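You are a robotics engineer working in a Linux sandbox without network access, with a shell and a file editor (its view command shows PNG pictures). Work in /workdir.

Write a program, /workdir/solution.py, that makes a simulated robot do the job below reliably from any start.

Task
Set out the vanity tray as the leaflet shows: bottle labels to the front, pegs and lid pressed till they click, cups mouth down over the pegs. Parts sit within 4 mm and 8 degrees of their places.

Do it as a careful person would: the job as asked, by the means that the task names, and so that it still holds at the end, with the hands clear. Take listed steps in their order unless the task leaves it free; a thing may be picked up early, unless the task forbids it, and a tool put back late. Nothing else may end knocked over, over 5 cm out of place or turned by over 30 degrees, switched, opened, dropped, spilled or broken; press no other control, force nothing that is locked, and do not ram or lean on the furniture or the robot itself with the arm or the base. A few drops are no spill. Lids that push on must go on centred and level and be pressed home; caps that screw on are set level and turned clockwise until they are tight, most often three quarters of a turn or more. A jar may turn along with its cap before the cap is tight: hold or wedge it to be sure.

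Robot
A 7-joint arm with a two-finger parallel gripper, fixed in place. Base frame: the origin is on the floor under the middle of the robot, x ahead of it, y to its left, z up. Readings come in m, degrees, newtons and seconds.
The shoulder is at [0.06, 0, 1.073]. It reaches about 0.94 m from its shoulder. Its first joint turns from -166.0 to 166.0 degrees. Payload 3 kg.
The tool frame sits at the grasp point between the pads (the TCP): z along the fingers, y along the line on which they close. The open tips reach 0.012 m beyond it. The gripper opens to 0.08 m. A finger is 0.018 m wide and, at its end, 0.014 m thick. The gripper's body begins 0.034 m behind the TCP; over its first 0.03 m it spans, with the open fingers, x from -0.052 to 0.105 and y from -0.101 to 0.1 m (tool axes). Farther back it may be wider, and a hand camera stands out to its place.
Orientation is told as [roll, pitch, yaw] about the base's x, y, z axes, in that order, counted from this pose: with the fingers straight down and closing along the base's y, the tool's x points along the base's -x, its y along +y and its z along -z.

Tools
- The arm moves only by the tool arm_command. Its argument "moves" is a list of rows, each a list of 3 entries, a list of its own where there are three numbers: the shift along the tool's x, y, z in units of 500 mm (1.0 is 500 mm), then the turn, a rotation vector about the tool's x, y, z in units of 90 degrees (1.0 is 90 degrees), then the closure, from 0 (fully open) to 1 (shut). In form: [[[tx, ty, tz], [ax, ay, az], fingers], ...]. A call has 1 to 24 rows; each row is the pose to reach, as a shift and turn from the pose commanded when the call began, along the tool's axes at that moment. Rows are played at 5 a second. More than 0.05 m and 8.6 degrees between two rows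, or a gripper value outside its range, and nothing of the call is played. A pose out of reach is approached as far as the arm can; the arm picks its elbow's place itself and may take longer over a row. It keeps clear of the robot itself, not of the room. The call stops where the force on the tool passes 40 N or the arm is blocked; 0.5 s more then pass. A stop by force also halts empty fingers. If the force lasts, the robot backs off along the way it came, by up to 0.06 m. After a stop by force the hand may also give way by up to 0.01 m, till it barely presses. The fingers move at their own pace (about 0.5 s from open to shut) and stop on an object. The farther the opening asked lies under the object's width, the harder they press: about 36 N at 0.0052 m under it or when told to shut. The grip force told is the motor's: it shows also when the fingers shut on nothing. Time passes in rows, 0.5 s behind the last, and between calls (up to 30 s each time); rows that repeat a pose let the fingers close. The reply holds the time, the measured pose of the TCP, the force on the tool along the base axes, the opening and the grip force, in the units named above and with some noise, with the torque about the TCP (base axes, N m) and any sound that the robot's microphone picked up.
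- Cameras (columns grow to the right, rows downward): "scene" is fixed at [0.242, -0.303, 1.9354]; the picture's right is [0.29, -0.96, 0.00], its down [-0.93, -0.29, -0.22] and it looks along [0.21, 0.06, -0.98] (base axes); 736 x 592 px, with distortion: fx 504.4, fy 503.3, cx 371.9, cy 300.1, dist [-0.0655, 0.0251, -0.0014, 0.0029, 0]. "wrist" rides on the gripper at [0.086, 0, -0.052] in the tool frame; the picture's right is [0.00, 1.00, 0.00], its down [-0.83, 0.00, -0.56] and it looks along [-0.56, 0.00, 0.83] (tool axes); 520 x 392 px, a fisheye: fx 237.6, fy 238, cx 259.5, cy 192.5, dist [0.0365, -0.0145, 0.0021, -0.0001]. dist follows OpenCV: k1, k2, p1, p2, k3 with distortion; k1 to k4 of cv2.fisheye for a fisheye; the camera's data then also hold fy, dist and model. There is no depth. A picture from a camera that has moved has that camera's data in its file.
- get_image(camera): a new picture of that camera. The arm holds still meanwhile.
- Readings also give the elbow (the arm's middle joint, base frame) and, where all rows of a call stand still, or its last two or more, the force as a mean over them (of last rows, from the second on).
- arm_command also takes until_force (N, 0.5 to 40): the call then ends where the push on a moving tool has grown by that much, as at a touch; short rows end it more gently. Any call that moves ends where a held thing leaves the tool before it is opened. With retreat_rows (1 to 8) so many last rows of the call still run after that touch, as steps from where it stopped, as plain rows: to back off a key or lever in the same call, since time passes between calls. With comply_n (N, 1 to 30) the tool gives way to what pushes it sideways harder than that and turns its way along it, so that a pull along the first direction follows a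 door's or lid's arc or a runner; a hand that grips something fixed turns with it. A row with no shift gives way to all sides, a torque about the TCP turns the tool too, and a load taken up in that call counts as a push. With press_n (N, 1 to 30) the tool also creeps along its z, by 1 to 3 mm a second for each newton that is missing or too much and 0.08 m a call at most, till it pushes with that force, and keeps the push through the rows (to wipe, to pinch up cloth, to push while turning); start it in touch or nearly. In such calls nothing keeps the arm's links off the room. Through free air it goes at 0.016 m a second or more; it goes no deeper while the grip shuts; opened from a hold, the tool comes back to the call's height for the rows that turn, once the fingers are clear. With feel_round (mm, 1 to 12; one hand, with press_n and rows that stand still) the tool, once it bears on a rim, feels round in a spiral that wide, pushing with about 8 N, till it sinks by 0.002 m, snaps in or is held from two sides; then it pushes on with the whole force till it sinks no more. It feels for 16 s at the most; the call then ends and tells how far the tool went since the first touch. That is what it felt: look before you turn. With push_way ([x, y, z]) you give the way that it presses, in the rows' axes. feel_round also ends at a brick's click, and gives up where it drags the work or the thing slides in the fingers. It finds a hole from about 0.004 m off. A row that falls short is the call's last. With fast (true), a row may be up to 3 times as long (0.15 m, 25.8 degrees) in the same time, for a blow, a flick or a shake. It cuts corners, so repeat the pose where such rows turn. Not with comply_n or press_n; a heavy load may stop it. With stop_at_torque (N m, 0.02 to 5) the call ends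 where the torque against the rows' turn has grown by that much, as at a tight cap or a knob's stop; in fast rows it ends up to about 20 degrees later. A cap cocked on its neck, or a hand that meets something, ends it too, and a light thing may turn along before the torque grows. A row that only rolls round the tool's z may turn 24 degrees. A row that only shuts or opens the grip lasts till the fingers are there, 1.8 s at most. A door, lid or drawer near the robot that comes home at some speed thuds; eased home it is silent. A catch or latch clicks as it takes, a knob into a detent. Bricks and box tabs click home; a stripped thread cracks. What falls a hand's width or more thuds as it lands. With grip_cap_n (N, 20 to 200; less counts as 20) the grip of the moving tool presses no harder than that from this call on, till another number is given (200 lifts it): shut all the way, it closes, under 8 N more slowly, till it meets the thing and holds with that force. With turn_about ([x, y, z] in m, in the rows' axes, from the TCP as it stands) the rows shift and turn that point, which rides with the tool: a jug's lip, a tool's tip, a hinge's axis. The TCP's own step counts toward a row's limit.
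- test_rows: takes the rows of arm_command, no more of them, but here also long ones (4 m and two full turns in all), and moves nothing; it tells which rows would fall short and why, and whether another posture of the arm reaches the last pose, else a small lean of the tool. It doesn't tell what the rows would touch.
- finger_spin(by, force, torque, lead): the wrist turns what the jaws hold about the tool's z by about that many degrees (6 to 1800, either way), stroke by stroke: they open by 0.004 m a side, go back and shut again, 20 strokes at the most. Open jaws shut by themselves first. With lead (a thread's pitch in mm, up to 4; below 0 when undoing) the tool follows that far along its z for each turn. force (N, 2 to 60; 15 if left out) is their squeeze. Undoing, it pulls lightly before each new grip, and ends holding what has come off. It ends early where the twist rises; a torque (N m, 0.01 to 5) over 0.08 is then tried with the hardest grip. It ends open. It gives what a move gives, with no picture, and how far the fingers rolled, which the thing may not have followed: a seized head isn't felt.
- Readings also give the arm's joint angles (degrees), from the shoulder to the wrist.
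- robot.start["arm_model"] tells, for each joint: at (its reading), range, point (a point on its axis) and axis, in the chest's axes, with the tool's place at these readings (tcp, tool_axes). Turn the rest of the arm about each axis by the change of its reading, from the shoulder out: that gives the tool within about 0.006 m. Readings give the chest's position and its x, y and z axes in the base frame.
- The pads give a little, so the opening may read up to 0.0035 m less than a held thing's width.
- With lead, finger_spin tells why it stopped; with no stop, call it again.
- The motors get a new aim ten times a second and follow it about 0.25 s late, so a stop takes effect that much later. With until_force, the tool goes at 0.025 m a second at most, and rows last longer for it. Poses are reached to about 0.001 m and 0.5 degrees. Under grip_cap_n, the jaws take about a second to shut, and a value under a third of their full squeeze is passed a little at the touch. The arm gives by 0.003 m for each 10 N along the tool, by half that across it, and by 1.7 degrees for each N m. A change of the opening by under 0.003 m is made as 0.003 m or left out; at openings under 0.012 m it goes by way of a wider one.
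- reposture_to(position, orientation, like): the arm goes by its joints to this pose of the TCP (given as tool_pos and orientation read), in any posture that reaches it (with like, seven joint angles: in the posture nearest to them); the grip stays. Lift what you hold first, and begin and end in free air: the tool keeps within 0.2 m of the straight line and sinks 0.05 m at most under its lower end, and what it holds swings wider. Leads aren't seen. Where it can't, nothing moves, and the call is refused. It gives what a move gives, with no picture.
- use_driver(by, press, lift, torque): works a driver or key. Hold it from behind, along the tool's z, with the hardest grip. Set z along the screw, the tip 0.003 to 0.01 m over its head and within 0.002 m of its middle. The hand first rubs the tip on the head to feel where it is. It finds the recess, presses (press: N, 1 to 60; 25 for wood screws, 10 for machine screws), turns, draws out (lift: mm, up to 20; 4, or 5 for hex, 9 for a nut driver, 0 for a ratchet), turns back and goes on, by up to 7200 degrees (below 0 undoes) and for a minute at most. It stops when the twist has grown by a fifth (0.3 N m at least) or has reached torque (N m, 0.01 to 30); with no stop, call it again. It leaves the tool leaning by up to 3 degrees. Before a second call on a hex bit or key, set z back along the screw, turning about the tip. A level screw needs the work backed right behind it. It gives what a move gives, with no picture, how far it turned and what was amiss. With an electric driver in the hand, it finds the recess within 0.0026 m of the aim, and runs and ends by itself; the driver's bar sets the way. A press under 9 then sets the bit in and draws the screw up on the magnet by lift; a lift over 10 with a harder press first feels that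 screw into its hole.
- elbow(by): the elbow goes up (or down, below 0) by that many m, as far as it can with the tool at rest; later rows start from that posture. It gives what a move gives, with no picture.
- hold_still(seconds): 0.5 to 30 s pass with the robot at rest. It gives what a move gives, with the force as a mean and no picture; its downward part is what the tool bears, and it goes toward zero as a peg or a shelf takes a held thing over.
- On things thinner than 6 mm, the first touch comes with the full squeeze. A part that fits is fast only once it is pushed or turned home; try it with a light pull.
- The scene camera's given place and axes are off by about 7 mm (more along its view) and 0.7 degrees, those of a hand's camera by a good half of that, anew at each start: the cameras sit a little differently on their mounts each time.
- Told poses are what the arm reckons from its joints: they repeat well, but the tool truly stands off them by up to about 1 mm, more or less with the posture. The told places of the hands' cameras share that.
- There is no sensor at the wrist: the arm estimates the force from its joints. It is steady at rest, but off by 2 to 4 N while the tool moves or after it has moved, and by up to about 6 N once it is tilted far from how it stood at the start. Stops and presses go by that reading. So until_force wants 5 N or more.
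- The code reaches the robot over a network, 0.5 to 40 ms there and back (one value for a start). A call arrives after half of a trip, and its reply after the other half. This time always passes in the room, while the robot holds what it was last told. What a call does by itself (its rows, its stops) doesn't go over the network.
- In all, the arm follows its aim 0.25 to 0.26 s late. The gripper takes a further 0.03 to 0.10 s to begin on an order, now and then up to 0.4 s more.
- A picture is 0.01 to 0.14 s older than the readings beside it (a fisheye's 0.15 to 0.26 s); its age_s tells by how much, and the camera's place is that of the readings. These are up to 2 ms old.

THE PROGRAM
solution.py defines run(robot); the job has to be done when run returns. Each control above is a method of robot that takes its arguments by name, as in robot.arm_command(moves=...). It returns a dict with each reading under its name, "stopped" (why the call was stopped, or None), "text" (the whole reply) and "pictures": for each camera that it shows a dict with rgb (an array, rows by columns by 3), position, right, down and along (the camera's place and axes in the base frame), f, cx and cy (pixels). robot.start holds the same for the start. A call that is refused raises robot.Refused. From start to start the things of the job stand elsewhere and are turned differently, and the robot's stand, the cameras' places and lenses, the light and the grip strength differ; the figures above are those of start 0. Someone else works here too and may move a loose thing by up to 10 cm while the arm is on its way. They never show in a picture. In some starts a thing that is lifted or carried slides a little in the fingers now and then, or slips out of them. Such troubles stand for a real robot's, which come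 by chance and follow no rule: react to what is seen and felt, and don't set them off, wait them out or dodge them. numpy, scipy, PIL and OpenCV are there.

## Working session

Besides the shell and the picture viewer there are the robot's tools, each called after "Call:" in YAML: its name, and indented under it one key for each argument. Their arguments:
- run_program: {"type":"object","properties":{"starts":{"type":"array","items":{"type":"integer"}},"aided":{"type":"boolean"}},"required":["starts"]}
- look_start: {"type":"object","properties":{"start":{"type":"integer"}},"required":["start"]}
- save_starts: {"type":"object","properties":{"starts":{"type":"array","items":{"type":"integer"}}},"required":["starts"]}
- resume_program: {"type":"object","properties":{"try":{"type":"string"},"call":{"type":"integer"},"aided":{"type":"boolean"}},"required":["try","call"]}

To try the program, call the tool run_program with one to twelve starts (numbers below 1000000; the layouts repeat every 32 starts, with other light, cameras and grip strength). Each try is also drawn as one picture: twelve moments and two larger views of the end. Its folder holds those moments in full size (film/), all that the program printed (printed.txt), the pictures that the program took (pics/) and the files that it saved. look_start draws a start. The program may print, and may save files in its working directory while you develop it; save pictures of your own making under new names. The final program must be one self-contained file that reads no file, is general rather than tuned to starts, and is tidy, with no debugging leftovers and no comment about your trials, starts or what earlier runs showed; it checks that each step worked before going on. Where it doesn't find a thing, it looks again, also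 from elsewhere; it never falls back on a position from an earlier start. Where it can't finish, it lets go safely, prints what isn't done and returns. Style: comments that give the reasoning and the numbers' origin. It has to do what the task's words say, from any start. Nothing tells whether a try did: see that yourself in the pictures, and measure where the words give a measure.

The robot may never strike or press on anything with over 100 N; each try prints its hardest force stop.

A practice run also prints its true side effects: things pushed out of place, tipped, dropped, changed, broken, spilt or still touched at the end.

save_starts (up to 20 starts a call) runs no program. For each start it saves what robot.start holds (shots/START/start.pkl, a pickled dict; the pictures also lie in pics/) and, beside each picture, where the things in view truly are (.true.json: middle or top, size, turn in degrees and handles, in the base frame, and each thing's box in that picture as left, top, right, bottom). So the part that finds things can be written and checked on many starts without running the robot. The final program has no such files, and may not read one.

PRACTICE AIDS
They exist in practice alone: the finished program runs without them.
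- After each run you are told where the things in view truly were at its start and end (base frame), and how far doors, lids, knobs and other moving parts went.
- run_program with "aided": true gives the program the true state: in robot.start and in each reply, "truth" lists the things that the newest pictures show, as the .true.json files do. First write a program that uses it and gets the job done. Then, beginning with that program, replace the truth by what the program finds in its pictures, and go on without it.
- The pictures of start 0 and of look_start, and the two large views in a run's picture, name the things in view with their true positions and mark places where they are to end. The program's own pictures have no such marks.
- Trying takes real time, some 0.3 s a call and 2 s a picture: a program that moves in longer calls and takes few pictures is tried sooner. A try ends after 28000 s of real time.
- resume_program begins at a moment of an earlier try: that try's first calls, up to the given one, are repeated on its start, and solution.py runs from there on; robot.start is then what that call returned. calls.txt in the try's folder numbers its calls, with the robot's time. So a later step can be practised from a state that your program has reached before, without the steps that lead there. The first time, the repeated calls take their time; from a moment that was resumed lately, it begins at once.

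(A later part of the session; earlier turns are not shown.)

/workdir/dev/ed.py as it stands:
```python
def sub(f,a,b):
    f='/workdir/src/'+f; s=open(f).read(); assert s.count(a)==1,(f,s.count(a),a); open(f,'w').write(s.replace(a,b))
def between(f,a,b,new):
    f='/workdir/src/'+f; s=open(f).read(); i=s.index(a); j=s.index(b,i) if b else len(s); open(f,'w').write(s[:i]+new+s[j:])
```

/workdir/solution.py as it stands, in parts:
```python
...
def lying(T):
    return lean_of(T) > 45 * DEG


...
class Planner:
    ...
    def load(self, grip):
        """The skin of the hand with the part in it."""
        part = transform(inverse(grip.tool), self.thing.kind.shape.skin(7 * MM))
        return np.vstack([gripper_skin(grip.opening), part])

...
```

```bash
cd /workdir && ls src dev bak runs | head -150 && wc -l src/*.py
```

```text
bak:
final_029.py
src_024b
src_025b
src_030
src_032
src_033
src_034
src_035
src_039
src_040
src_040pre
src_041
src_042
src_043

dev:
bot.py
brief.py
build.sh
calls.py
cam.py
carry.py
common.py
drop.py
dropall.sh
dropnotes.sh
ed.py
explore_lib.py
fall.py
hook.py
late.py
lint.py
m.py
m2.py
mc.py
mcw.py
mont.py
moves.py
only.py
prdbg.py
probe.sh
rect.py
rel.py
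resume.py
show.py
signs.py
slides.py
state.py
stats.py
story.py
strip.py
t1.py
t10.py
t11.py
t12.py
t13.py
t14.py
t15.py
t16.py
t17.py
t18.py
t19.py
t2.py
t20.py
t21.py
t22.py
t3.py
t30.py
t31.py
t32.py
t33.py
t34.py
t35.py
t36.py
t37.py
t38.py
t39.py
t4.py
t40.py
t41.py
t42.py
t43.py
t44.py
t45.py
t46.py
t47.py
t48.py
t49.py
t5.py
t50.py
t51.py
t52.py
t53.py
t54.py
t55.py
t56.py
t57.py
t58.py
t59.py
t6.py
t60.py
t61.py
t62.py
t63.py
t64.py
t65.py
t66.py
t67.py
t68.py
t7.py
t70.py
t71.py
t72.py
t73.py
t74.py
t8.py
t9.py

runs:
002_start1
004_start0
005_start0
006_start0
007_start0
007_start7
008_start1
008_start10
008_start11
008_start2
008_start3
008_start4
008_start5
008_start6
008_start8
008_start9
009_start0
010_start0
011_start0
012_start0
013_start0
013_start1
014_start0
015_start1
016_start0
017_start0
018_start32
019_start32
020_start32
021_start1
   260 src/a_geom.py
   168 src/b_view.py
   285 src/c_parts.py
   541 src/d_find.py
   245 src/e_arm.py
   489 src/f_plan.py
   641 src/g_job.py
    11 src/z_run.py
  2640 total
```

```bash
cd /workdir && cat src/g_job.py
```

```text
# ----------------------------------------------------------------------------------------------
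# The job
# ----------------------------------------------------------------------------------------------

@dataclass
class Load:
    """The part in the fingers."""
    thing: Thing
    grip: Grip
    pose: np.ndarray    # in the tool frame
    width: float        # the opening that was read once it was gripped
    origin: Place
    taken_at: np.ndarray

    @property
    def edge_on(self):
        """Whether the camera sees no more of it than a thin edge."""
        return self.grip.hold.width < 5

    def skin(self):
        return transform(self.pose, self.thing.kind.shape.skin(7 * MM))

    def as_seen(self, step):
        """Its pose in the tool frame after a shift and a turn, and wider between the pads by a share."""
        squash = (self.width / MM + 1) / self.grip.hold.width if self.thing.kind.dent else 1
        return stepped(step) @ np.diag([1, squash + step[6], 1, 1]) @ self.pose

    def fit(self, views, others, reaches, start=(0, 0, 0), slack=1.0):
        """Fits it to pictures: (support, pose). It starts so far (mm) along the pads and down
        between them, and turned by so many degrees."""
        kind = self.thing.kind
        along, sink, turn = start
        slack = max(slack, 3 * lying(self.origin.pose))     # the tips' mere corners hold it less firmly
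        start = np.array([*(along * MM * np.eye(3)[0] - sink * MM * views[0].tool[2, :3]), 0, turn * DEG, 0, 0])
        # The pads give a little. What is held by one end droops, and what came out of a holder may
        # have leant in it. Rounded edges make it look narrower, which must not pass for distance.
        sigma = [0.8 * MM * slack, 0.4 * MM, 0.6 * MM * slack, (1 if self.grip.hold.x else 0.3) * DEG,
                 (0.8 if self.thing.home else 0.4) * DEG * slack, 0.3 * DEG,
                 (2 if kind.dent else 0.5) * MM / np.ptp(transform(self.pose, kind.shape.corners())[:, 1])]
        fit = fit_edges(kind.shape, lambda step: [(view, view.camera, view.tool @ self.as_seen(start + step))
                                                  for view in views], sigma, reaches, others)
        return fit.support, stepped(start + fit.step) @ self.pose

    def fit_slid(self, views, others, alongs=(0,), sinks=(0,), turns=(0,), slack=3):
        """The best fit among these ways in which it can have slid between the pads."""
        return max((self.fit(views, others, (4, 3, 2, 2), start, slack) for start in product(alongs, sinks, turns)),
                   key=lambda fit: fit[0])


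SINKS = range(0, 24, 4)     # mm; a part that has slid farther is no longer between the pads
# The pockets leave about 1 mm of play. A part that lands on the rim twice is tried off by so many
# millimetres along the pads, where the pictures tell least, and across them.
TRIES = [(0, 0), (0, 0), (-1.4, 0), (1.4, 0), (0, -1.4), (0, 1.4), (-2.7, 0), (2.7, 0),
         (-1, -1), (1, 1), (1, -1), (-1, 1), (0, -2.7), (0, 2.7), (-4, 0), (4, 0)]


class Job:
    def __init__(self, robot):
        self.arm = Arm(robot)
        self.world = World()
        self.load = None
        self.astray = []        # things that are not where they were thought to be
        self.cleared = []       # things that only seemed so, for the way the hand looked at them

    # Getting about ---------------------------------------------------------------------------

    def check_load(self, look=False):
        """Raises trouble if the fingers have lost their load."""
        arm, load = self.arm, self.load
        if load is None:
            return
        if load.thing.kind.dent:    # so light a grip hardly shows in the readings
            there = (not (look or arm.alarmed)
                     or load.fit_slid([arm.look()], self.world.obstacles(), sinks=SINKS)[0] > 0.35)
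        else:
            there = arm.width > 0.6 * load.width and arm.state["gripper_force"] > 5
        if not there:
            # It has fallen to the counter, or on to what stands there, somewhere under the hand.
            T = arm.tool @ load.pose
            self.world.put(load.thing, upright(*T[:2, 3], self.world.counter, yaw_of(T)))
            self.load = self.world.carried = None
            load.thing.label = 0
            self.astray.append(load.thing)
            raise Trouble(f"the {load.thing.name} slipped out of the fingers")

    def move(self, poses, **options):
        arm = self.arm
        for _ in range(3):
            arrived = arm.follow(poses, **options)
            self.check_load()
            if arrived:
                return
            if arm.state["stopped"] and not arm.alarmed:
                break
            poses = poses[np.argmin([gap(arm.tool, T)[0] for T in poses]):]
        else:
            self.untwist()
        raise Trouble(f"the arm did not get there ({arm.state['stopped'] or 'out of reach'})")

    def untwist(self):
        """A wrist that has passed through straight can end up turned over, and stuck at the end of
        its range. It takes a wide swing of the hand to right it, so that is done high over everything."""
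        arm = self.arm
        arm.follow([arm.raised(max(self.world.counter + 0.3 - arm.tool[2, 3], 0))], stride=0.02)
        bearing = arm.chain.polar(arm.tool[:3, 3])[0]
        high = pose(arm.chain.shoulder + [0.5 * np.cos(bearing), 0.5 * np.sin(bearing), 0.1], tool_axes(bearing))
        arm.reposture(high, arm.chain.solve(high[None])[0][0])
        note("   untwisted", arm.state["joint angles"])
        self.check_load()

    def route(self, goal):
        """A way to the goal. A load is carried low, so as not to fall far. The empty hand goes high
        if it can, over things that someone may have moved meanwhile."""
        arm, terrain = self.arm, self.world.terrain()
        skin = gripper_skin(max(arm.width, arm.opening))
        if self.load:
            return plan_route(arm.chain, terrain, arm.tool, arm.joints, goal, np.vstack([skin, self.load.skin()]))
        return (plan_route(arm.chain, terrain, arm.tool, arm.joints, goal, skin, goal[2, 3])
                or plan_route(arm.chain, terrain, arm.tool, arm.joints, goal, skin))

    def travel(self, goal):
        route = self.route(goal)
        if route is None:
            raise Trouble("there is no way to get there")
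        self.move(route[:-1])
        self.arm.tidy_posture()     # here it still has room all round
        self.check_load()
        if gap(self.arm.aimed, goal)[0] > 3 * MM:
            self.move([goal])

    def fly(self, position, yaw, tilt):
        """Takes a picture from high over everything; yaw counts from the bearing."""
        arm = self.arm
        bearing, radius = arm.chain.polar(np.array(position))
        for radius in np.clip(radius, 0.40, 0.74) + np.array([0, -0.05, 0.05, -0.1, 0.1, -0.16]):
            place = arm.chain.shoulder[:2] + radius * np.array([np.cos(bearing), np.sin(bearing)])
            route = self.route(pose([*place, position[2]], tool_axes(bearing + yaw * DEG, tilt * DEG)))
            if route:
                arm.follow(route)
                arm.tidy_posture()
                break
        return arm.look()

    def lower(self, goal, marks=(), force=6):
        """Goes straight down to the goal till it touches; tells how far it stopped short.

        A stop takes effect a quarter of a second late, so it crawls near the marks: the heights
        over the goal at which a touch is to be expected."""
        arm, marks = self.arm, list(marks)
        for _ in range(5):
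            before, heights = arm.tool, [max(arm.aimed[2, 3] - goal[2, 3], MM)]
            while heights[-1] > 0:
                near = any(-3 * MM < heights[-1] - mark < 6 * MM for mark in marks)
                heights.append(max(heights[-1] - (1.2 if near else 4) * MM, 0))
            arrived = arm.follow([shifted(goal, height * UP) for height in heights[1:]], until_force=force)
            self.check_load()
            # The force reading jumps by some newtons as the arm sets off, so a stop is a touch
            # only if a second try gets no farther.
            if arrived or before[2, 3] - arm.tool[2, 3] < 0.8 * MM:
                break
            marks.append(arm.tool[2, 3] - goal[2, 3])
        short = arm.tool[2, 3] - goal[2, 3]
        if arrived and short > MM:      # it bears too lightly for a stop, but would jolt as the fingers open
            arm.follow([arm.raised(short)])
        return short

    # Surveying -------------------------------------------------------------------------------

    def find_tray(self):
        self.arm.follow([self.arm.raised(1.12 - self.arm.tool[2, 3])])
        tray = self.world.tray
        for bearing in np.radians([20, -20, 55, -55, 0]):
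            out = np.array([np.cos(bearing), np.sin(bearing)])
            view = self.fly((*(self.arm.chain.shoulder[:2] + 0.52 * out), 1.14), 0, -10)
            search = Search([view], upright(*0.5 * out, COUNTER, bearing), (1.0, 1.2), 5 * MM)
            for T in search.candidates(tray, 3):
                T, fit = fit_pose(TRAY.shape, T, [view], [0.01, 0.01, 0.01, 0.01, 0.01, 0.05], (5, 3, 2))
                if fit.support > 0.6 and fit.count > 250:
                    tray.pose = upright(*T[:2, 3], COUNTER, yaw_of(T))
                    return view
        raise Trouble("the tray is nowhere to be seen")

    def calibrate(self, views, doubt):
        """Finds how the hand camera really sits, and the tray, from pictures taken all round it.
        The camera is turned about the pads, and shifted by about doubt at most."""
        def placing(step):
            mount = pose(PAD_TIPS) @ stepped(step) @ pose(-PAD_TIPS) @ self.arm.mount
            return [(view, view.tool @ mount, nudged(start, step[6:])) for view in views]

        start = self.world.tray.pose
        sigma = [doubt] * 3 + [0.5 * DEG] * 3 + [0.01, 0.01, 2 * MM, 0, 0, 2 * DEG]     # the tray lies flat
        fit = fit_edges(TRAY.shape, placing, sigma, (12, 9, 6, 4, 3, 2, 2))
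        for view, camera, tray in placing(fit.step):
            view.camera = camera
        self.arm.mount = inverse(view.tool) @ camera
        self.world.tray.pose, self.world.counter = tray, tray[2, 3]
        note("calibrated", round(fit.support, 3), 1000 * (place_by_pads(views) - self.arm.mount[:3, 3]))

    def sweep(self, turn=0, height=0.34):
        """Pictures of the counter all round the tray."""
        stations = [(0.44, 0, 175, -22), (0.22, 0.02, 175, -22), (-0.2, 0.1, 175, -22), (-0.42, 0.08, 175, -22),
                    (-0.44, -0.12, 0, -15), (-0.22, -0.16, 0, -15), (0.2, -0.16, 0, -15), (0.44, -0.14, 0, -15)]
        return [self.fly(transform(self.world.tray.pose, (x, y, height)), yaw + turn, tilt)
                for x, y, yaw, tilt in stations]

    def survey(self):
        world = self.world
        views = [self.find_tray()]
        over = transform(world.tray.pose, (0, -0.04, 0.29))
        views += [self.fly(over, yaw, tilt) for yaw, tilt in ((-85, 0), (0, 18), (0, -25), (90, 0), (175, 0))]
        self.calibrate(views, 5 * MM)
        # From afar a shift of the camera looks much like a turn; the pads, close by, tell them apart.
        self.arm.mount[:3, 3] = place_by_pads(views)
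        self.calibrate(views, 0)
        views += self.sweep()
        world.take_stock(views)
        if len(world.standing()) < len(world.things):
            world.take_stock(views + self.sweep(turn=-80, height=0.31))
        corners = np.vstack([transform(T, shape.corners()) for shape, T in world.obstacles()])
        world.extent = Delaunay(corners[corners[:, 2] < world.counter + 5 * MM, :2])

    def look_round(self, thing, near):
        """Seeks a thing about this pose, from two sides or four: (sighting, pictures)."""
        views = []
        for yaws in ((0, 180), (90, -90)):
            views += [self.fly((*thing.kind.middle(near)[:2], self.world.counter + 0.29), yaw, -22) for yaw in yaws]
            sighting = self.world.search_round(thing, near, views)
            note(f"   relocate {thing.name} {sighting.rating:.2f}", sighting.pose is not None and (sighting.pose[:3, 3] - near[:3, 3]) * 1000, 0 if sighting.pose is None else round(lean_of(sighting.pose) / DEG))
            # What lies may be propped on something, which takes pictures from all sides to tell.
            # From two opposite sides it can even seem to stand, so those must not mislead twice.
            if (sighting.rating > (SURE if sighting.host else PLAIN) and lean_of(sighting.pose) < 5 * DEG
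                    and thing not in self.cleared):
                break
        return sighting, views

    def seek(self, thing):
        """Looks for a thing that is not where it was: near there, and unless it is plain to see
        there, all over the counter. If it is nowhere, it is left without a pose."""
        world, near, best, views = self.world, thing.pose, Sighting(), []
        if near is None and thing.home and world.home(thing).host.pose is not None:
            near = world.home(thing).pose
        if near is not None:
            best, views = self.look_round(thing, near)
        if best.rating < (SURE if best.host else PLAIN):
            search = world.whole_counter(views + self.sweep(-40, 0.31), thing, *world.contents(thing))
            afar = world.search_for(thing, search, groups=3)
            note(f"   afar {afar.rating:.2f}")
            promising = afar.rating > max(best.rating - 0.1, GONE)
            if promising and (best.rating < SURE or gap(afar.pose, best.pose)[0] > 0.1):
                best, views = max((best, views), self.look_round(thing, afar.pose), key=lambda pair: pair[0].rating)
        if best.rating > SURE:
            world.accept(thing, best, views)
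        else:
            world.forget(thing)

    # Taking ----------------------------------------------------------------------------------

    def approach(self, move):
        """Comes down over the part; tells whether all is still as the move was planned for."""
        thing, world, arm, planned = move.thing, self.world, self.arm, move.thing.pose
        arm.opening = move.grip.opening
        hover = over(thing, planned @ move.grip.tool, arm.opening)
        high = shifted(hover, max(world.counter + 0.24 - hover[2, 3], 0.03) * UP)
        views = []
        if self.route(high):
            self.travel(high)
            views.append(arm.look())
            loose = [other for other in world.standing(*self.cleared) if not other.host]
            self.astray += world.missing(loose, views[0])
            if self.astray:
                return False
            if len(world.standing()) < len(world.things):   # what has not been found may be in the way
                self.descend(hover)
            else:
                self.move([hover], stride=0.02)
        else:
            self.travel(hover)
        views.append(arm.look())
        # It may have been moved since the first picture.
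< truncated lines 282-368 >
...turn place.pose @ inverse(self.load.pose)

    def clear_of(self, tool, room):
        """The tool raised till the part that it holds is so far over all that is under it."""
        headroom = self.world.terrain().headroom(transform(tool, self.load.skin()), 2)
        return shifted(tool, (room - headroom) * UP)

    def feel_foot(self, place):
        """Finds by touch how far the part has slid, by setting it on the rim beside its place."""
        arm, load = self.arm, self.load
        on_rim = shifted(self.aim(place), place.depth * UP)
        # Off to the side of a pad, the push can't turn it between the pads.
        sides = np.sign([-load.pose[1, 3]]) if load.grip.hold.x else (1, -1)
        tools = np.array([shifted(on_rim, side * off * MM * unit(on_rim[:3, 1] * [1, 1, 0]))
                          for off in (7, 4) for side in sides])
        margins = self.world.terrain().margin(carried(tools, gripper_skin(arm.width)))
        beside = tools[np.minimum(margins, 4).argmax()]
        self.move([shifted(beside, (arm.tool[2, 3] - beside[2, 3]) * UP)])
        sunk = self.lower(shifted(beside, -0.012 * UP), marks=np.arange(0, 0.04, 0.006)) - 0.012
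        note("  felt", round(1000 * sunk, 1), _n())
        self.move([arm.raised(0.008)])
        if abs(sunk) > 2.5 * MM:
            load.pose = inverse(arm.tool) @ shifted(arm.tool @ load.pose, -sunk * UP)

    def gauge(self, place, views, landed, feel):
        """Finds how the part sits in the fingers now, and how a bottle's label faces in them."""
        load, others = self.load, self.world.obstacles()
        kind, sinks = load.thing.kind, SINKS
        before = load.pose  # dev

        def compare():
            still = load.fit(views, others, (3, 2, 2))
            moved = load.fit_slid(views, others, (0, -5, 5) if landed else (0,), sinks)
            return still, moved, abs(views[0].tool[2] @ (moved[1] - still[1])[:, 3]) > 3 * MM

        (support, held), (rival, slid), sunk = compare()
        note(f"  gauge {support:.2f}", 1000 * (held - before)[:3, 3], f"slid {rival:.2f}", 1000 * (slid - before)[:3, 3], _n())
        if rival < 0.35:
            self.check_load(look=True)
        # Rims behind the part can pass for its own edges, so it takes a touch to prove that it has sunk.
        if place.snug(kind) and (feel or sunk and rival > support + 0.15):
            self.feel_foot(place)
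            sinks = (0,)
            (support, held), (rival, slid), sunk = compare()
        if rival > support + (0.25 if sunk else 0.04):
            support, held = rival, slid
        # What was picked up askew, or has landed on a rim, may have turned between the pads.
        askew = lean_of(load.origin.pose) > 5 * DEG
        if askew or landed:
            rival, turned = load.fit_slid(views, others, sinks=(0,) if support > 0.45 else sinks,
                                          turns=(0, -3, 3, -7, 7, -12, 12), slack=2)
            note(f"  refit {support:.2f} turned {rival:.2f}", 1000 * (turned - load.pose)[:3, 3], round(gap(turned, load.pose)[1] / DEG))
            held = turned if rival > support + (0.1 if askew else 0.2) else held
        load.pose = held
        if kind is BOTTLE and not lying(load.origin.pose):
            turn = label_turn(load.thing, [(view, view.tool @ held) for view in views], others)
            note("  label", turn and round(turn / DEG))
            if turn is not None:
                load.pose, load.thing.label = held @ upright(0, 0, 0, turn), 1e3 * np.abs(wrap(ROUND_ABOUT))
            elif place.host:
                load.thing.label = 0
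                raise Trouble("its label is not where it seemed to be")

    def line_up(self, place, landed, feel):
        """Looks at the part and its place from two heights over it, and corrects for both."""
        arm, world, load, views = self.arm, self.world, self.load, []
        for room in (0.04, 0.02):
            self.move([self.clear_of(self.aim(place), room)], stride=0.02)
            views.append(arm.look())
        if not load.edge_on:
            self.gauge(place, views, landed, feel)
        elif place.host:    # it hardly shows against the tray
            self.feel_foot(place)
        if place.host:
            for view in views:
                view.own.append((load.thing.kind.shape, view.tool @ load.pose))
            world.realign(place.host, views)
        if world.terrain().headroom(transform(self.aim(place), gripper_skin(load.grip.opening)), 0) < -2 * MM:
            raise Trouble("held as it is now, it leaves the hand no room")

    def insert(self, place, offset):
        """Lowers the part at its place, off by so much; tells how high it stuck, or 0 if it is in."""
        arm, load = self.arm, self.load
        home = shifted(self.aim(place), offset)
        start = shifted(home, (place.depth + 6 * MM) * UP)
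        self.move([shifted(start, max(arm.tool[2, 3] - start[2, 3], 0) * UP)], stride=0.012)
        arm.clicked = False
        height = self.lower(shifted(home, -3 * MM * UP), marks=(place.depth + 3 * MM, 3 * MM)) - 3 * MM
        # If the floor does not come, the part has been pushed up in the fingers. But a cup is held
        # too lightly for the floor to be felt.
        if height < -2.4 * MM and not load.thing.kind.dent:
            height = self.lower(shifted(home, -0.013 * UP), marks=(0.004, 0.01)) - 0.013
        note("  lowered", 1000 * offset[:2], 1000 * (arm.tool - home)[:3, 3], "of", place.depth * 1000, arm.state["ft_force"], _n())
        if not (load.thing.clicks and place.host and place.host.name == load.thing.seat[0]):
            low, high = (-0.012, 3 * MM) if place.snug(load.thing.kind) else (-np.inf, 0.022)
            return 0 if low < height <= high else height
        # A peg that is held crosswise would be turned in the fingers if it were pushed beside its hole.
        if not arm.clicked and not lying(load.origin.pose):
            # The arm gives by some millimetres for each 10 N, so it is sent well past the seat.
            arm.follow([arm.raised(-0.022)], stride=1.1 * MM, until_force=22)
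            note("  pushed", arm.clicked, 1000 * (arm.tool - home)[:3, 3], arm.state["ft_force"])
        if not arm.clicked:
            arm.feel_round(force=25, spiral=5)
            note("  pressed", arm.clicked, 1000 * (arm.tool - home)[:3, 3], arm.state["ft_force"], arm.state["stopped"])
        return 0 if arm.clicked else max(height, place.depth)

    def prop(self):
        """Leans the sign on the back wall of its slot; tells its pose there.

        Upright on its thin foot it tips at the least jolt, by the 10 degrees that the slot allows."""
        arm, load = self.arm, self.load
        rim = pose((0, 0, load.thing.depth * MM))
        leaning = arm.tool @ load.pose @ rim @ stepped([0, 1.8 * MM, 0, -2 * DEG, 0, 0]) @ inverse(rim)
        tool = leaning @ inverse(load.pose)
        self.move([arm.raised(2 * MM), shifted(tool, 2 * MM * UP)], stride=2 * MM)
        self.lower(shifted(tool, -2 * MM * UP), marks=(2 * MM,))
        return leaning

    def release(self, T):
        """Lets go of the part, which is now at T, and lifts the hand off it."""
        load, arm = self.load, self.arm
        self.world.put(load.thing, T)
        self.load = self.world.carried = None
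        arm.set_opening(load.grip.opening)
        back = drawn_back(arm.aimed)
        self.move([back] * (back is not arm.aimed) + [over(load.thing, back, arm.opening)], stride=0.012)

    def set_down(self, place):
        thing, arm = self.load.thing, self.arm
        if not place.host:      # it sits a little off in the fingers, which may take another turn of the hand
            middle = thing.kind.middle(place.pose)
            options = (Place(swung(place.pose, middle, turn * DEG)) for turn in (0, 10, -10, 20, -20))
            place = next((each for each in options if self.route(self.clear_of(self.aim(each), 0.04))), place)
        self.travel(self.clear_of(self.aim(place), 0.04))
        offsets = np.pad(TRIES, ((0, 0), (0, 1))) @ rotation(tool_angles(arm.tool)[0] * UP).T * MM
        if thing.clicks and lying(self.load.origin.pose):     # each miss turns it farther in the fingers
            offsets = offsets[:2]
        height = 0
        for count, offset in enumerate(offsets if place.snug(thing.kind) else offsets[:1]):
            # If it was not the rim that stopped it, it has slid in the fingers.
            slid = count > 0 and abs(height - place.depth) > 3 * MM
            if slid or count in (0, 1, 4, 10):
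                self.line_up(place, landed=count > 0, feel=slid)
            height = self.insert(place, offset)
            if not height:
                break
            over_rim = self.aim(place)[2, 3] + place.depth + 6 * MM
            self.move([arm.raised(max(over_rim - arm.tool[2, 3], 6 * MM))], stride=0.012)
        else:
            raise Trouble(f"the {thing.name} does not go in")
        thing.host, thing.clicked = place.host, arm.clicked
        self.release(self.prop() if thing.kind is SIGN and place.host else place.pose)
        self.confirm(thing, place)

    def confirm(self, thing, place):
        """Looks whether the part has stayed as it was set; if it seems not, from other sides too."""
        world, views = self.world, [self.arm.look()]
        for yaw in (90, -90, None):
            T, rating = (world.pinpoint(thing, views) if thing.kind is SOAP
                         else world.remeasure(thing, views, 1.5 * MM))
            askew, rival = world.best(thing, caught(thing.kind, place), views, 1.5 * MM)
            note(f"  after {rating:.2f} rival {rival:.2f}", 1000 * (T[:3, 3] - place.pose[:3, 3]), round(gap(T, place.pose)[1] / DEG, 1))
            if rating > max(rival + 0.06, FOUND) and gap(T, place.pose)[1] < 5 * DEG or yaw is None:
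                break
            views.append(self.fly(place.pose[:3, 3] + 0.25 * UP, yaw, -22))
        if thing.kind is BOTTLE and place.host:
            turn = label_turn(thing, [(views[0], T)], world.obstacles(thing))
            note("  label after", turn and round(turn / DEG))
            if turn and abs(turn) > 9 * DEG:    # from up here it is read to within 6 degrees
                T = T @ upright(0, 0, 0, turn)
        world.put(thing, askew if rival > rating + 0.1 else T)
        if max(rating, rival) > GONE:
            world.check_seat(thing)
        else:
            self.astray.append(thing)

    def recover(self):
        """After trouble: puts back what is still in the fingers, and lifts the hand clear."""
        if self.load:
            load = self.load
            # Back where it was; on the counter, so turned that the hand is as it was when it took it.
            back = load.taken_at @ load.pose
            back = back if lying(back) else upright(*load.origin.pose[:3, 3], yaw_of(back))
            try:
                self.set_down(load.origin if load.origin.host else Place(back))
            except Trouble as trouble:
                print(f"While putting the {load.thing.name} back: {trouble}.")
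        self.let_go()

    def let_go(self):
        """Lowers what is in the fingers on to whatever is under it, opens, and lifts the hand clear."""
        arm, world = self.arm, self.world
        if self.load:
            thing = self.load.thing
            try:
                self.lower(arm.raised(world.counter - transform(arm.tool, self.load.skin())[:, 2].min()))
                self.astray.append(thing)
                self.release(arm.tool @ self.load.pose)
            except Trouble as trouble:
                print(f"While letting go of the {thing.name}: {trouble}.")
        arm.set_opening(min(max(arm.opening, arm.width + 8 * MM), FULL_OPENING))
        arm.follow([arm.raised(max(world.counter + 0.22 - arm.tool[2, 3], 0))], stride=0.02)

    # The whole -------------------------------------------------------------------------------

    def round_up(self):
        """Finds the things that have gone astray, holders first, since their contents go with them."""
        astray, self.astray = self.astray, []
        astray += [thing.host for thing in astray if not thing.seated and thing.host is not self.world.tray]
        for thing in self.world.things.values():
            if thing in astray:
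                self.seek(thing)
                if thing.pose is not None:
                    self.cleared.append(thing)
                    self.world.check_seat(thing)

    def see_to(self, thing):
        """Gets one part into its seat."""
        troubles = 0
        for _ in range(16):
            move = NO_MOVE
            try:
                if thing.pose is None:
                    self.astray.append(thing)
                self.round_up()
                if thing.pose is None:
                    print(f"The {thing.name} is nowhere to be seen.")
                    note("TROUBLE lost", thing.name)
                    return
                if thing.seated or not self.world.ready_for(thing):
                    return
                move = next_move(self.arm, self.world, thing)
                if np.isinf(move.cost):
                    print(f"There is no way to take the {thing.name} and set it in.")
                    note("TROUBLE no way", thing.name)
                    return
                note(move.thing.name, "seat" if move.place.host else "SHOVE" if move.shove else "ASIDE", "cost %.1f" % move.cost, "w", move.grip.hold.width, (tool_angles(move.thing.pose @ move.grip.tool)[:2] / DEG).round(), "call", _n())
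                if not self.approach(move):
                    continue
                if move.shove:
                    self.shove(move)
                else:
                    self.take(move)
                    self.set_down(move.place)
            except Trouble as trouble:
                print(f"{thing.name}: {trouble}.")
                note("TROUBLE", trouble, _n())
                self.recover()
                if move.grip:
                    move.thing.failed += (move.grip,)
                troubles += 1
                if troubles == 5:
                    return

    def inspect(self):
        """Looks the tray over; what does not show in its seat any more is sought."""
        world = self.world
        for x in (-0.13, 0.13):
            view = self.fly(transform(world.tray.pose, (x, -0.03, 0.27)), 0, -5)
            self.astray += world.missing([thing for thing in world.standing() if thing.seated], view)
        self.round_up()

    def work(self):
        """Goes through the leaflet, and again for whatever is left."""
        self.survey()
        parts = [thing for thing in self.world.things.values() if thing.seat]
        for _ in range(3):
            for part in parts:
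                if not part.seated and self.world.ready_for(part):
                    part.failed = ()
                    self.see_to(part)
            self.inspect()
            if all(part.seated for part in parts):
                break
```

```bash
cd /workdir && sed -n 278,372p src/g_job.py; cat src/z_run.py; cat dev/build.sh
```

```text
        else:
            self.travel(hover)
        views.append(arm.look())
        # It may have been moved since the first picture.
        latest = world.refine(thing, thing.pose, views[-1:])[1]
        note(f"  latest {latest:.2f}")
        if latest < FOUND and not thing.host and thing not in self.cleared:
            self.astray.append(thing)
            return False
        if thing.kind is SIGN and thing.host:   # edge on it shows little; its slot tells more
            T, rating = world.refine(thing.host, thing.host.pose, views)
            note(f"  holder {rating:.2f}", 1000 * (T[:3, 3] - thing.host.pose[:3, 3]))
            if rating > FOUND:
                world.put(thing.host, T)
        T, rating = world.pinpoint(thing, views)
        note(f"  hover {rating:.2f}", 1000 * (T[:3, 3] - planned[:3, 3]), round(wrap(yaw_of(T) - yaw_of(planned)) / DEG, 1))
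        doubles, others = thing.kind.doubles(T), world.obstacles(thing)
        counts = [sum(view.confirms(thing.kind.shape, each, others) for view in views) for each in doubles]
        if len(doubles) > 1: note(f"  alike {counts[0]:.0f} {max(counts):.0f} {np.median(counts):.0f}", np.argmax(counts))
        if max(counts) > counts[0] + 8:
            T, rating = world.refine(thing, doubles[np.argmax(counts)], views)
        if rating >= FOUND:
            world.put(thing, T)
        elif thing not in self.cleared or rating < GONE:
            self.astray.append(thing)
            return False
        world.read_label(thing, views)
        distance, angle = gap(planned, thing.pose)
        return distance < 4 * MM and angle < 9 * DEG

    def descend(self, tool, feel=0.0):
        """Brings the empty hand straight down to this pose, or by up to feel farther, till it touches."""
        self.move([shifted(tool, (self.arm.tool[2, 3] - tool[2, 3]) * UP)])
        if self.lower(shifted(tool, -feel * UP), marks=[feel] * bool(feel), force=8) > 3 * MM + feel:
            raise Trouble("the hand met something on its way down")

    def take(self, move):
        thing, arm, grip, kind = move.thing, self.arm, move.grip, move.thing.kind
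        tool = thing.pose @ grip.tool
        self.astray.append(thing)   # until it is in the fingers
        # For the edges of the thin sign, the tips must be right down on what it lies on.
        self.descend(tool, feel=3 * MM * (kind is SIGN and lying(thing.pose)))
        if kind.dent:
            # The fingers overshoot on a soft wall and come back; the wall takes a second to follow.
            for _ in range(2):
                arm.set_opening((grip.hold.width - kind.dent) * MM)
                arm.rest(1)
        else:
            arm.set_opening(0, grip_cap_n=kind.squeeze)
            # The pads give, and so the opening reads up to 3.5 mm under the width.
            if not max(grip.hold.width - 5, 1) < arm.width / MM < grip.hold.width + 3:
                raise Trouble(f"the fingers did not close on the {thing.name}")
        self.astray.remove(thing)
        origin = Place(inverse(thing.host.pose) @ thing.pose, thing.host, 0.03) if thing.host else Place(thing.pose)
        # The pads have centred and squared it. Along them it is off by what the hand was off.
        miss = inverse(arm.tool) @ tool
        held = stepped([miss[0, 3], 0, miss[2, 3], 0, miss[0, 2], 0]) @ inverse(grip.tool)
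        self.load = load = Load(thing, grip, held, arm.width, origin, arm.tool)
        self.world.carried = thing
        thing.host, thing.seated, thing.clicked = None, False, False
        before = load.pose  # dev
        views, others = [arm.look()], self.world.obstacles()
        # A wide search would take one face of the thin sign for the other.
        support, held = load.fit(views, others, (2, 2, 2) if load.edge_on else (4, 3, 2, 2))
        rival, other = load.fit_slid(views, others, alongs=(-2.5, 2.5), slack=1)
        load.pose = other if rival > support + 0.15 and not load.edge_on else held
        note(f"  closed w{arm.width * 1000:.1f} f{arm.state['gripper_force']} s{support:.2f} r{rival:.2f}", 1000 * (load.pose - before)[:3, 3])

    def shove(self, move):
        """Pushes or turns a fallen part out of a tight corner, slowly, so that it does not roll on."""
        thing, arm, grip = move.thing, self.arm, move.grip
        start = thing.pose @ grip.tool
        shift = (move.place.pose @ grip.tool - start)[:3, 3]
        thing.failed += (grip,)     # it is not shoved the same way twice
        self.astray.append(thing)
        self.descend(start)
        self.world.put(thing, move.place.pose)
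        if grip.opening:
            for opening in [*np.linspace(grip.opening, (grip.hold.width + 2) * MM, 5)[1:], grip.opening]:
                arm.set_opening(opening, grip_cap_n=20)
                note("  turned", arm.width)
        else:
            arm.follow([shifted(start, shift + RUN_UP * unit(shift))], stride=4 * MM, until_force=10)
            note("  shoved", arm.state["stopped"], 1000 * (arm.tool - move.place.pose @ move.grip.tool)[:3, 3])
        self.move([over(thing, arm.aimed, grip.opening)], stride=0.012)

    # Setting down ----------------------------------------------------------------------------

    def aim(self, place):
        """The tool's pose that has the part at the place."""
        return place.pose @ inverse(self.load.pose)

    def clear_of(self, tool, room):
        """The tool raised till the part that it holds is so far over all that is under it."""
        headroom = self.world.terrain().headroom(transform(tool, self.load.skin()), 2)


def run(robot):
    job = Job(robot)
    try:
        job.work()
    except Trouble as trouble:
        print(f"Giving up: {trouble}.")
        job.let_go()
    left = [thing.name for thing in job.world.things.values() if thing.seat and not thing.seated]
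    print("Not done: " + ", ".join(left) + "." if left else "The tray is set out.")
#!/bin/bash
cd /workdir; cat src/[a-z]_*.py > solution.py
if [ "$1" != final ]; then cat dev/hook.py >> solution.py; else python3 dev/strip.py; fi
python3 -c "import ast;ast.parse(open('solution.py').read())"
```

```bash
cd /workdir && cat > /tmp/e44.py <<'EOF'
exec(open('dev/ed.py').read())
sub('g_job.py', """        if thing.clicks and lying(self.load.origin.pose):     # each miss turns it farther in the fingers
            offsets = offsets[:2]
""", """        if thing.clicks:    # it feels for its seat by itself, and each miss turns it farther in the fingers
            offsets = offsets[:2 if lying(self.load.origin.pose) else 4]
""")
EOF
python3 /tmp/e44.py && grep -n "feels for its seat" src/g_job.py && cp -r src bak/src_044 && dev/build.sh final && python3 dev/lint.py; wc -l solution.py; grep -n "note(\|# dev\|truth\|open(" solution.py | head; cp solution.py bak/final_044.py
```

```text
503:        if thing.clicks:    # it feels for its seat by itself, and each miss turns it farther in the fingers
unused run
2602 lines
2601 solution.py
```

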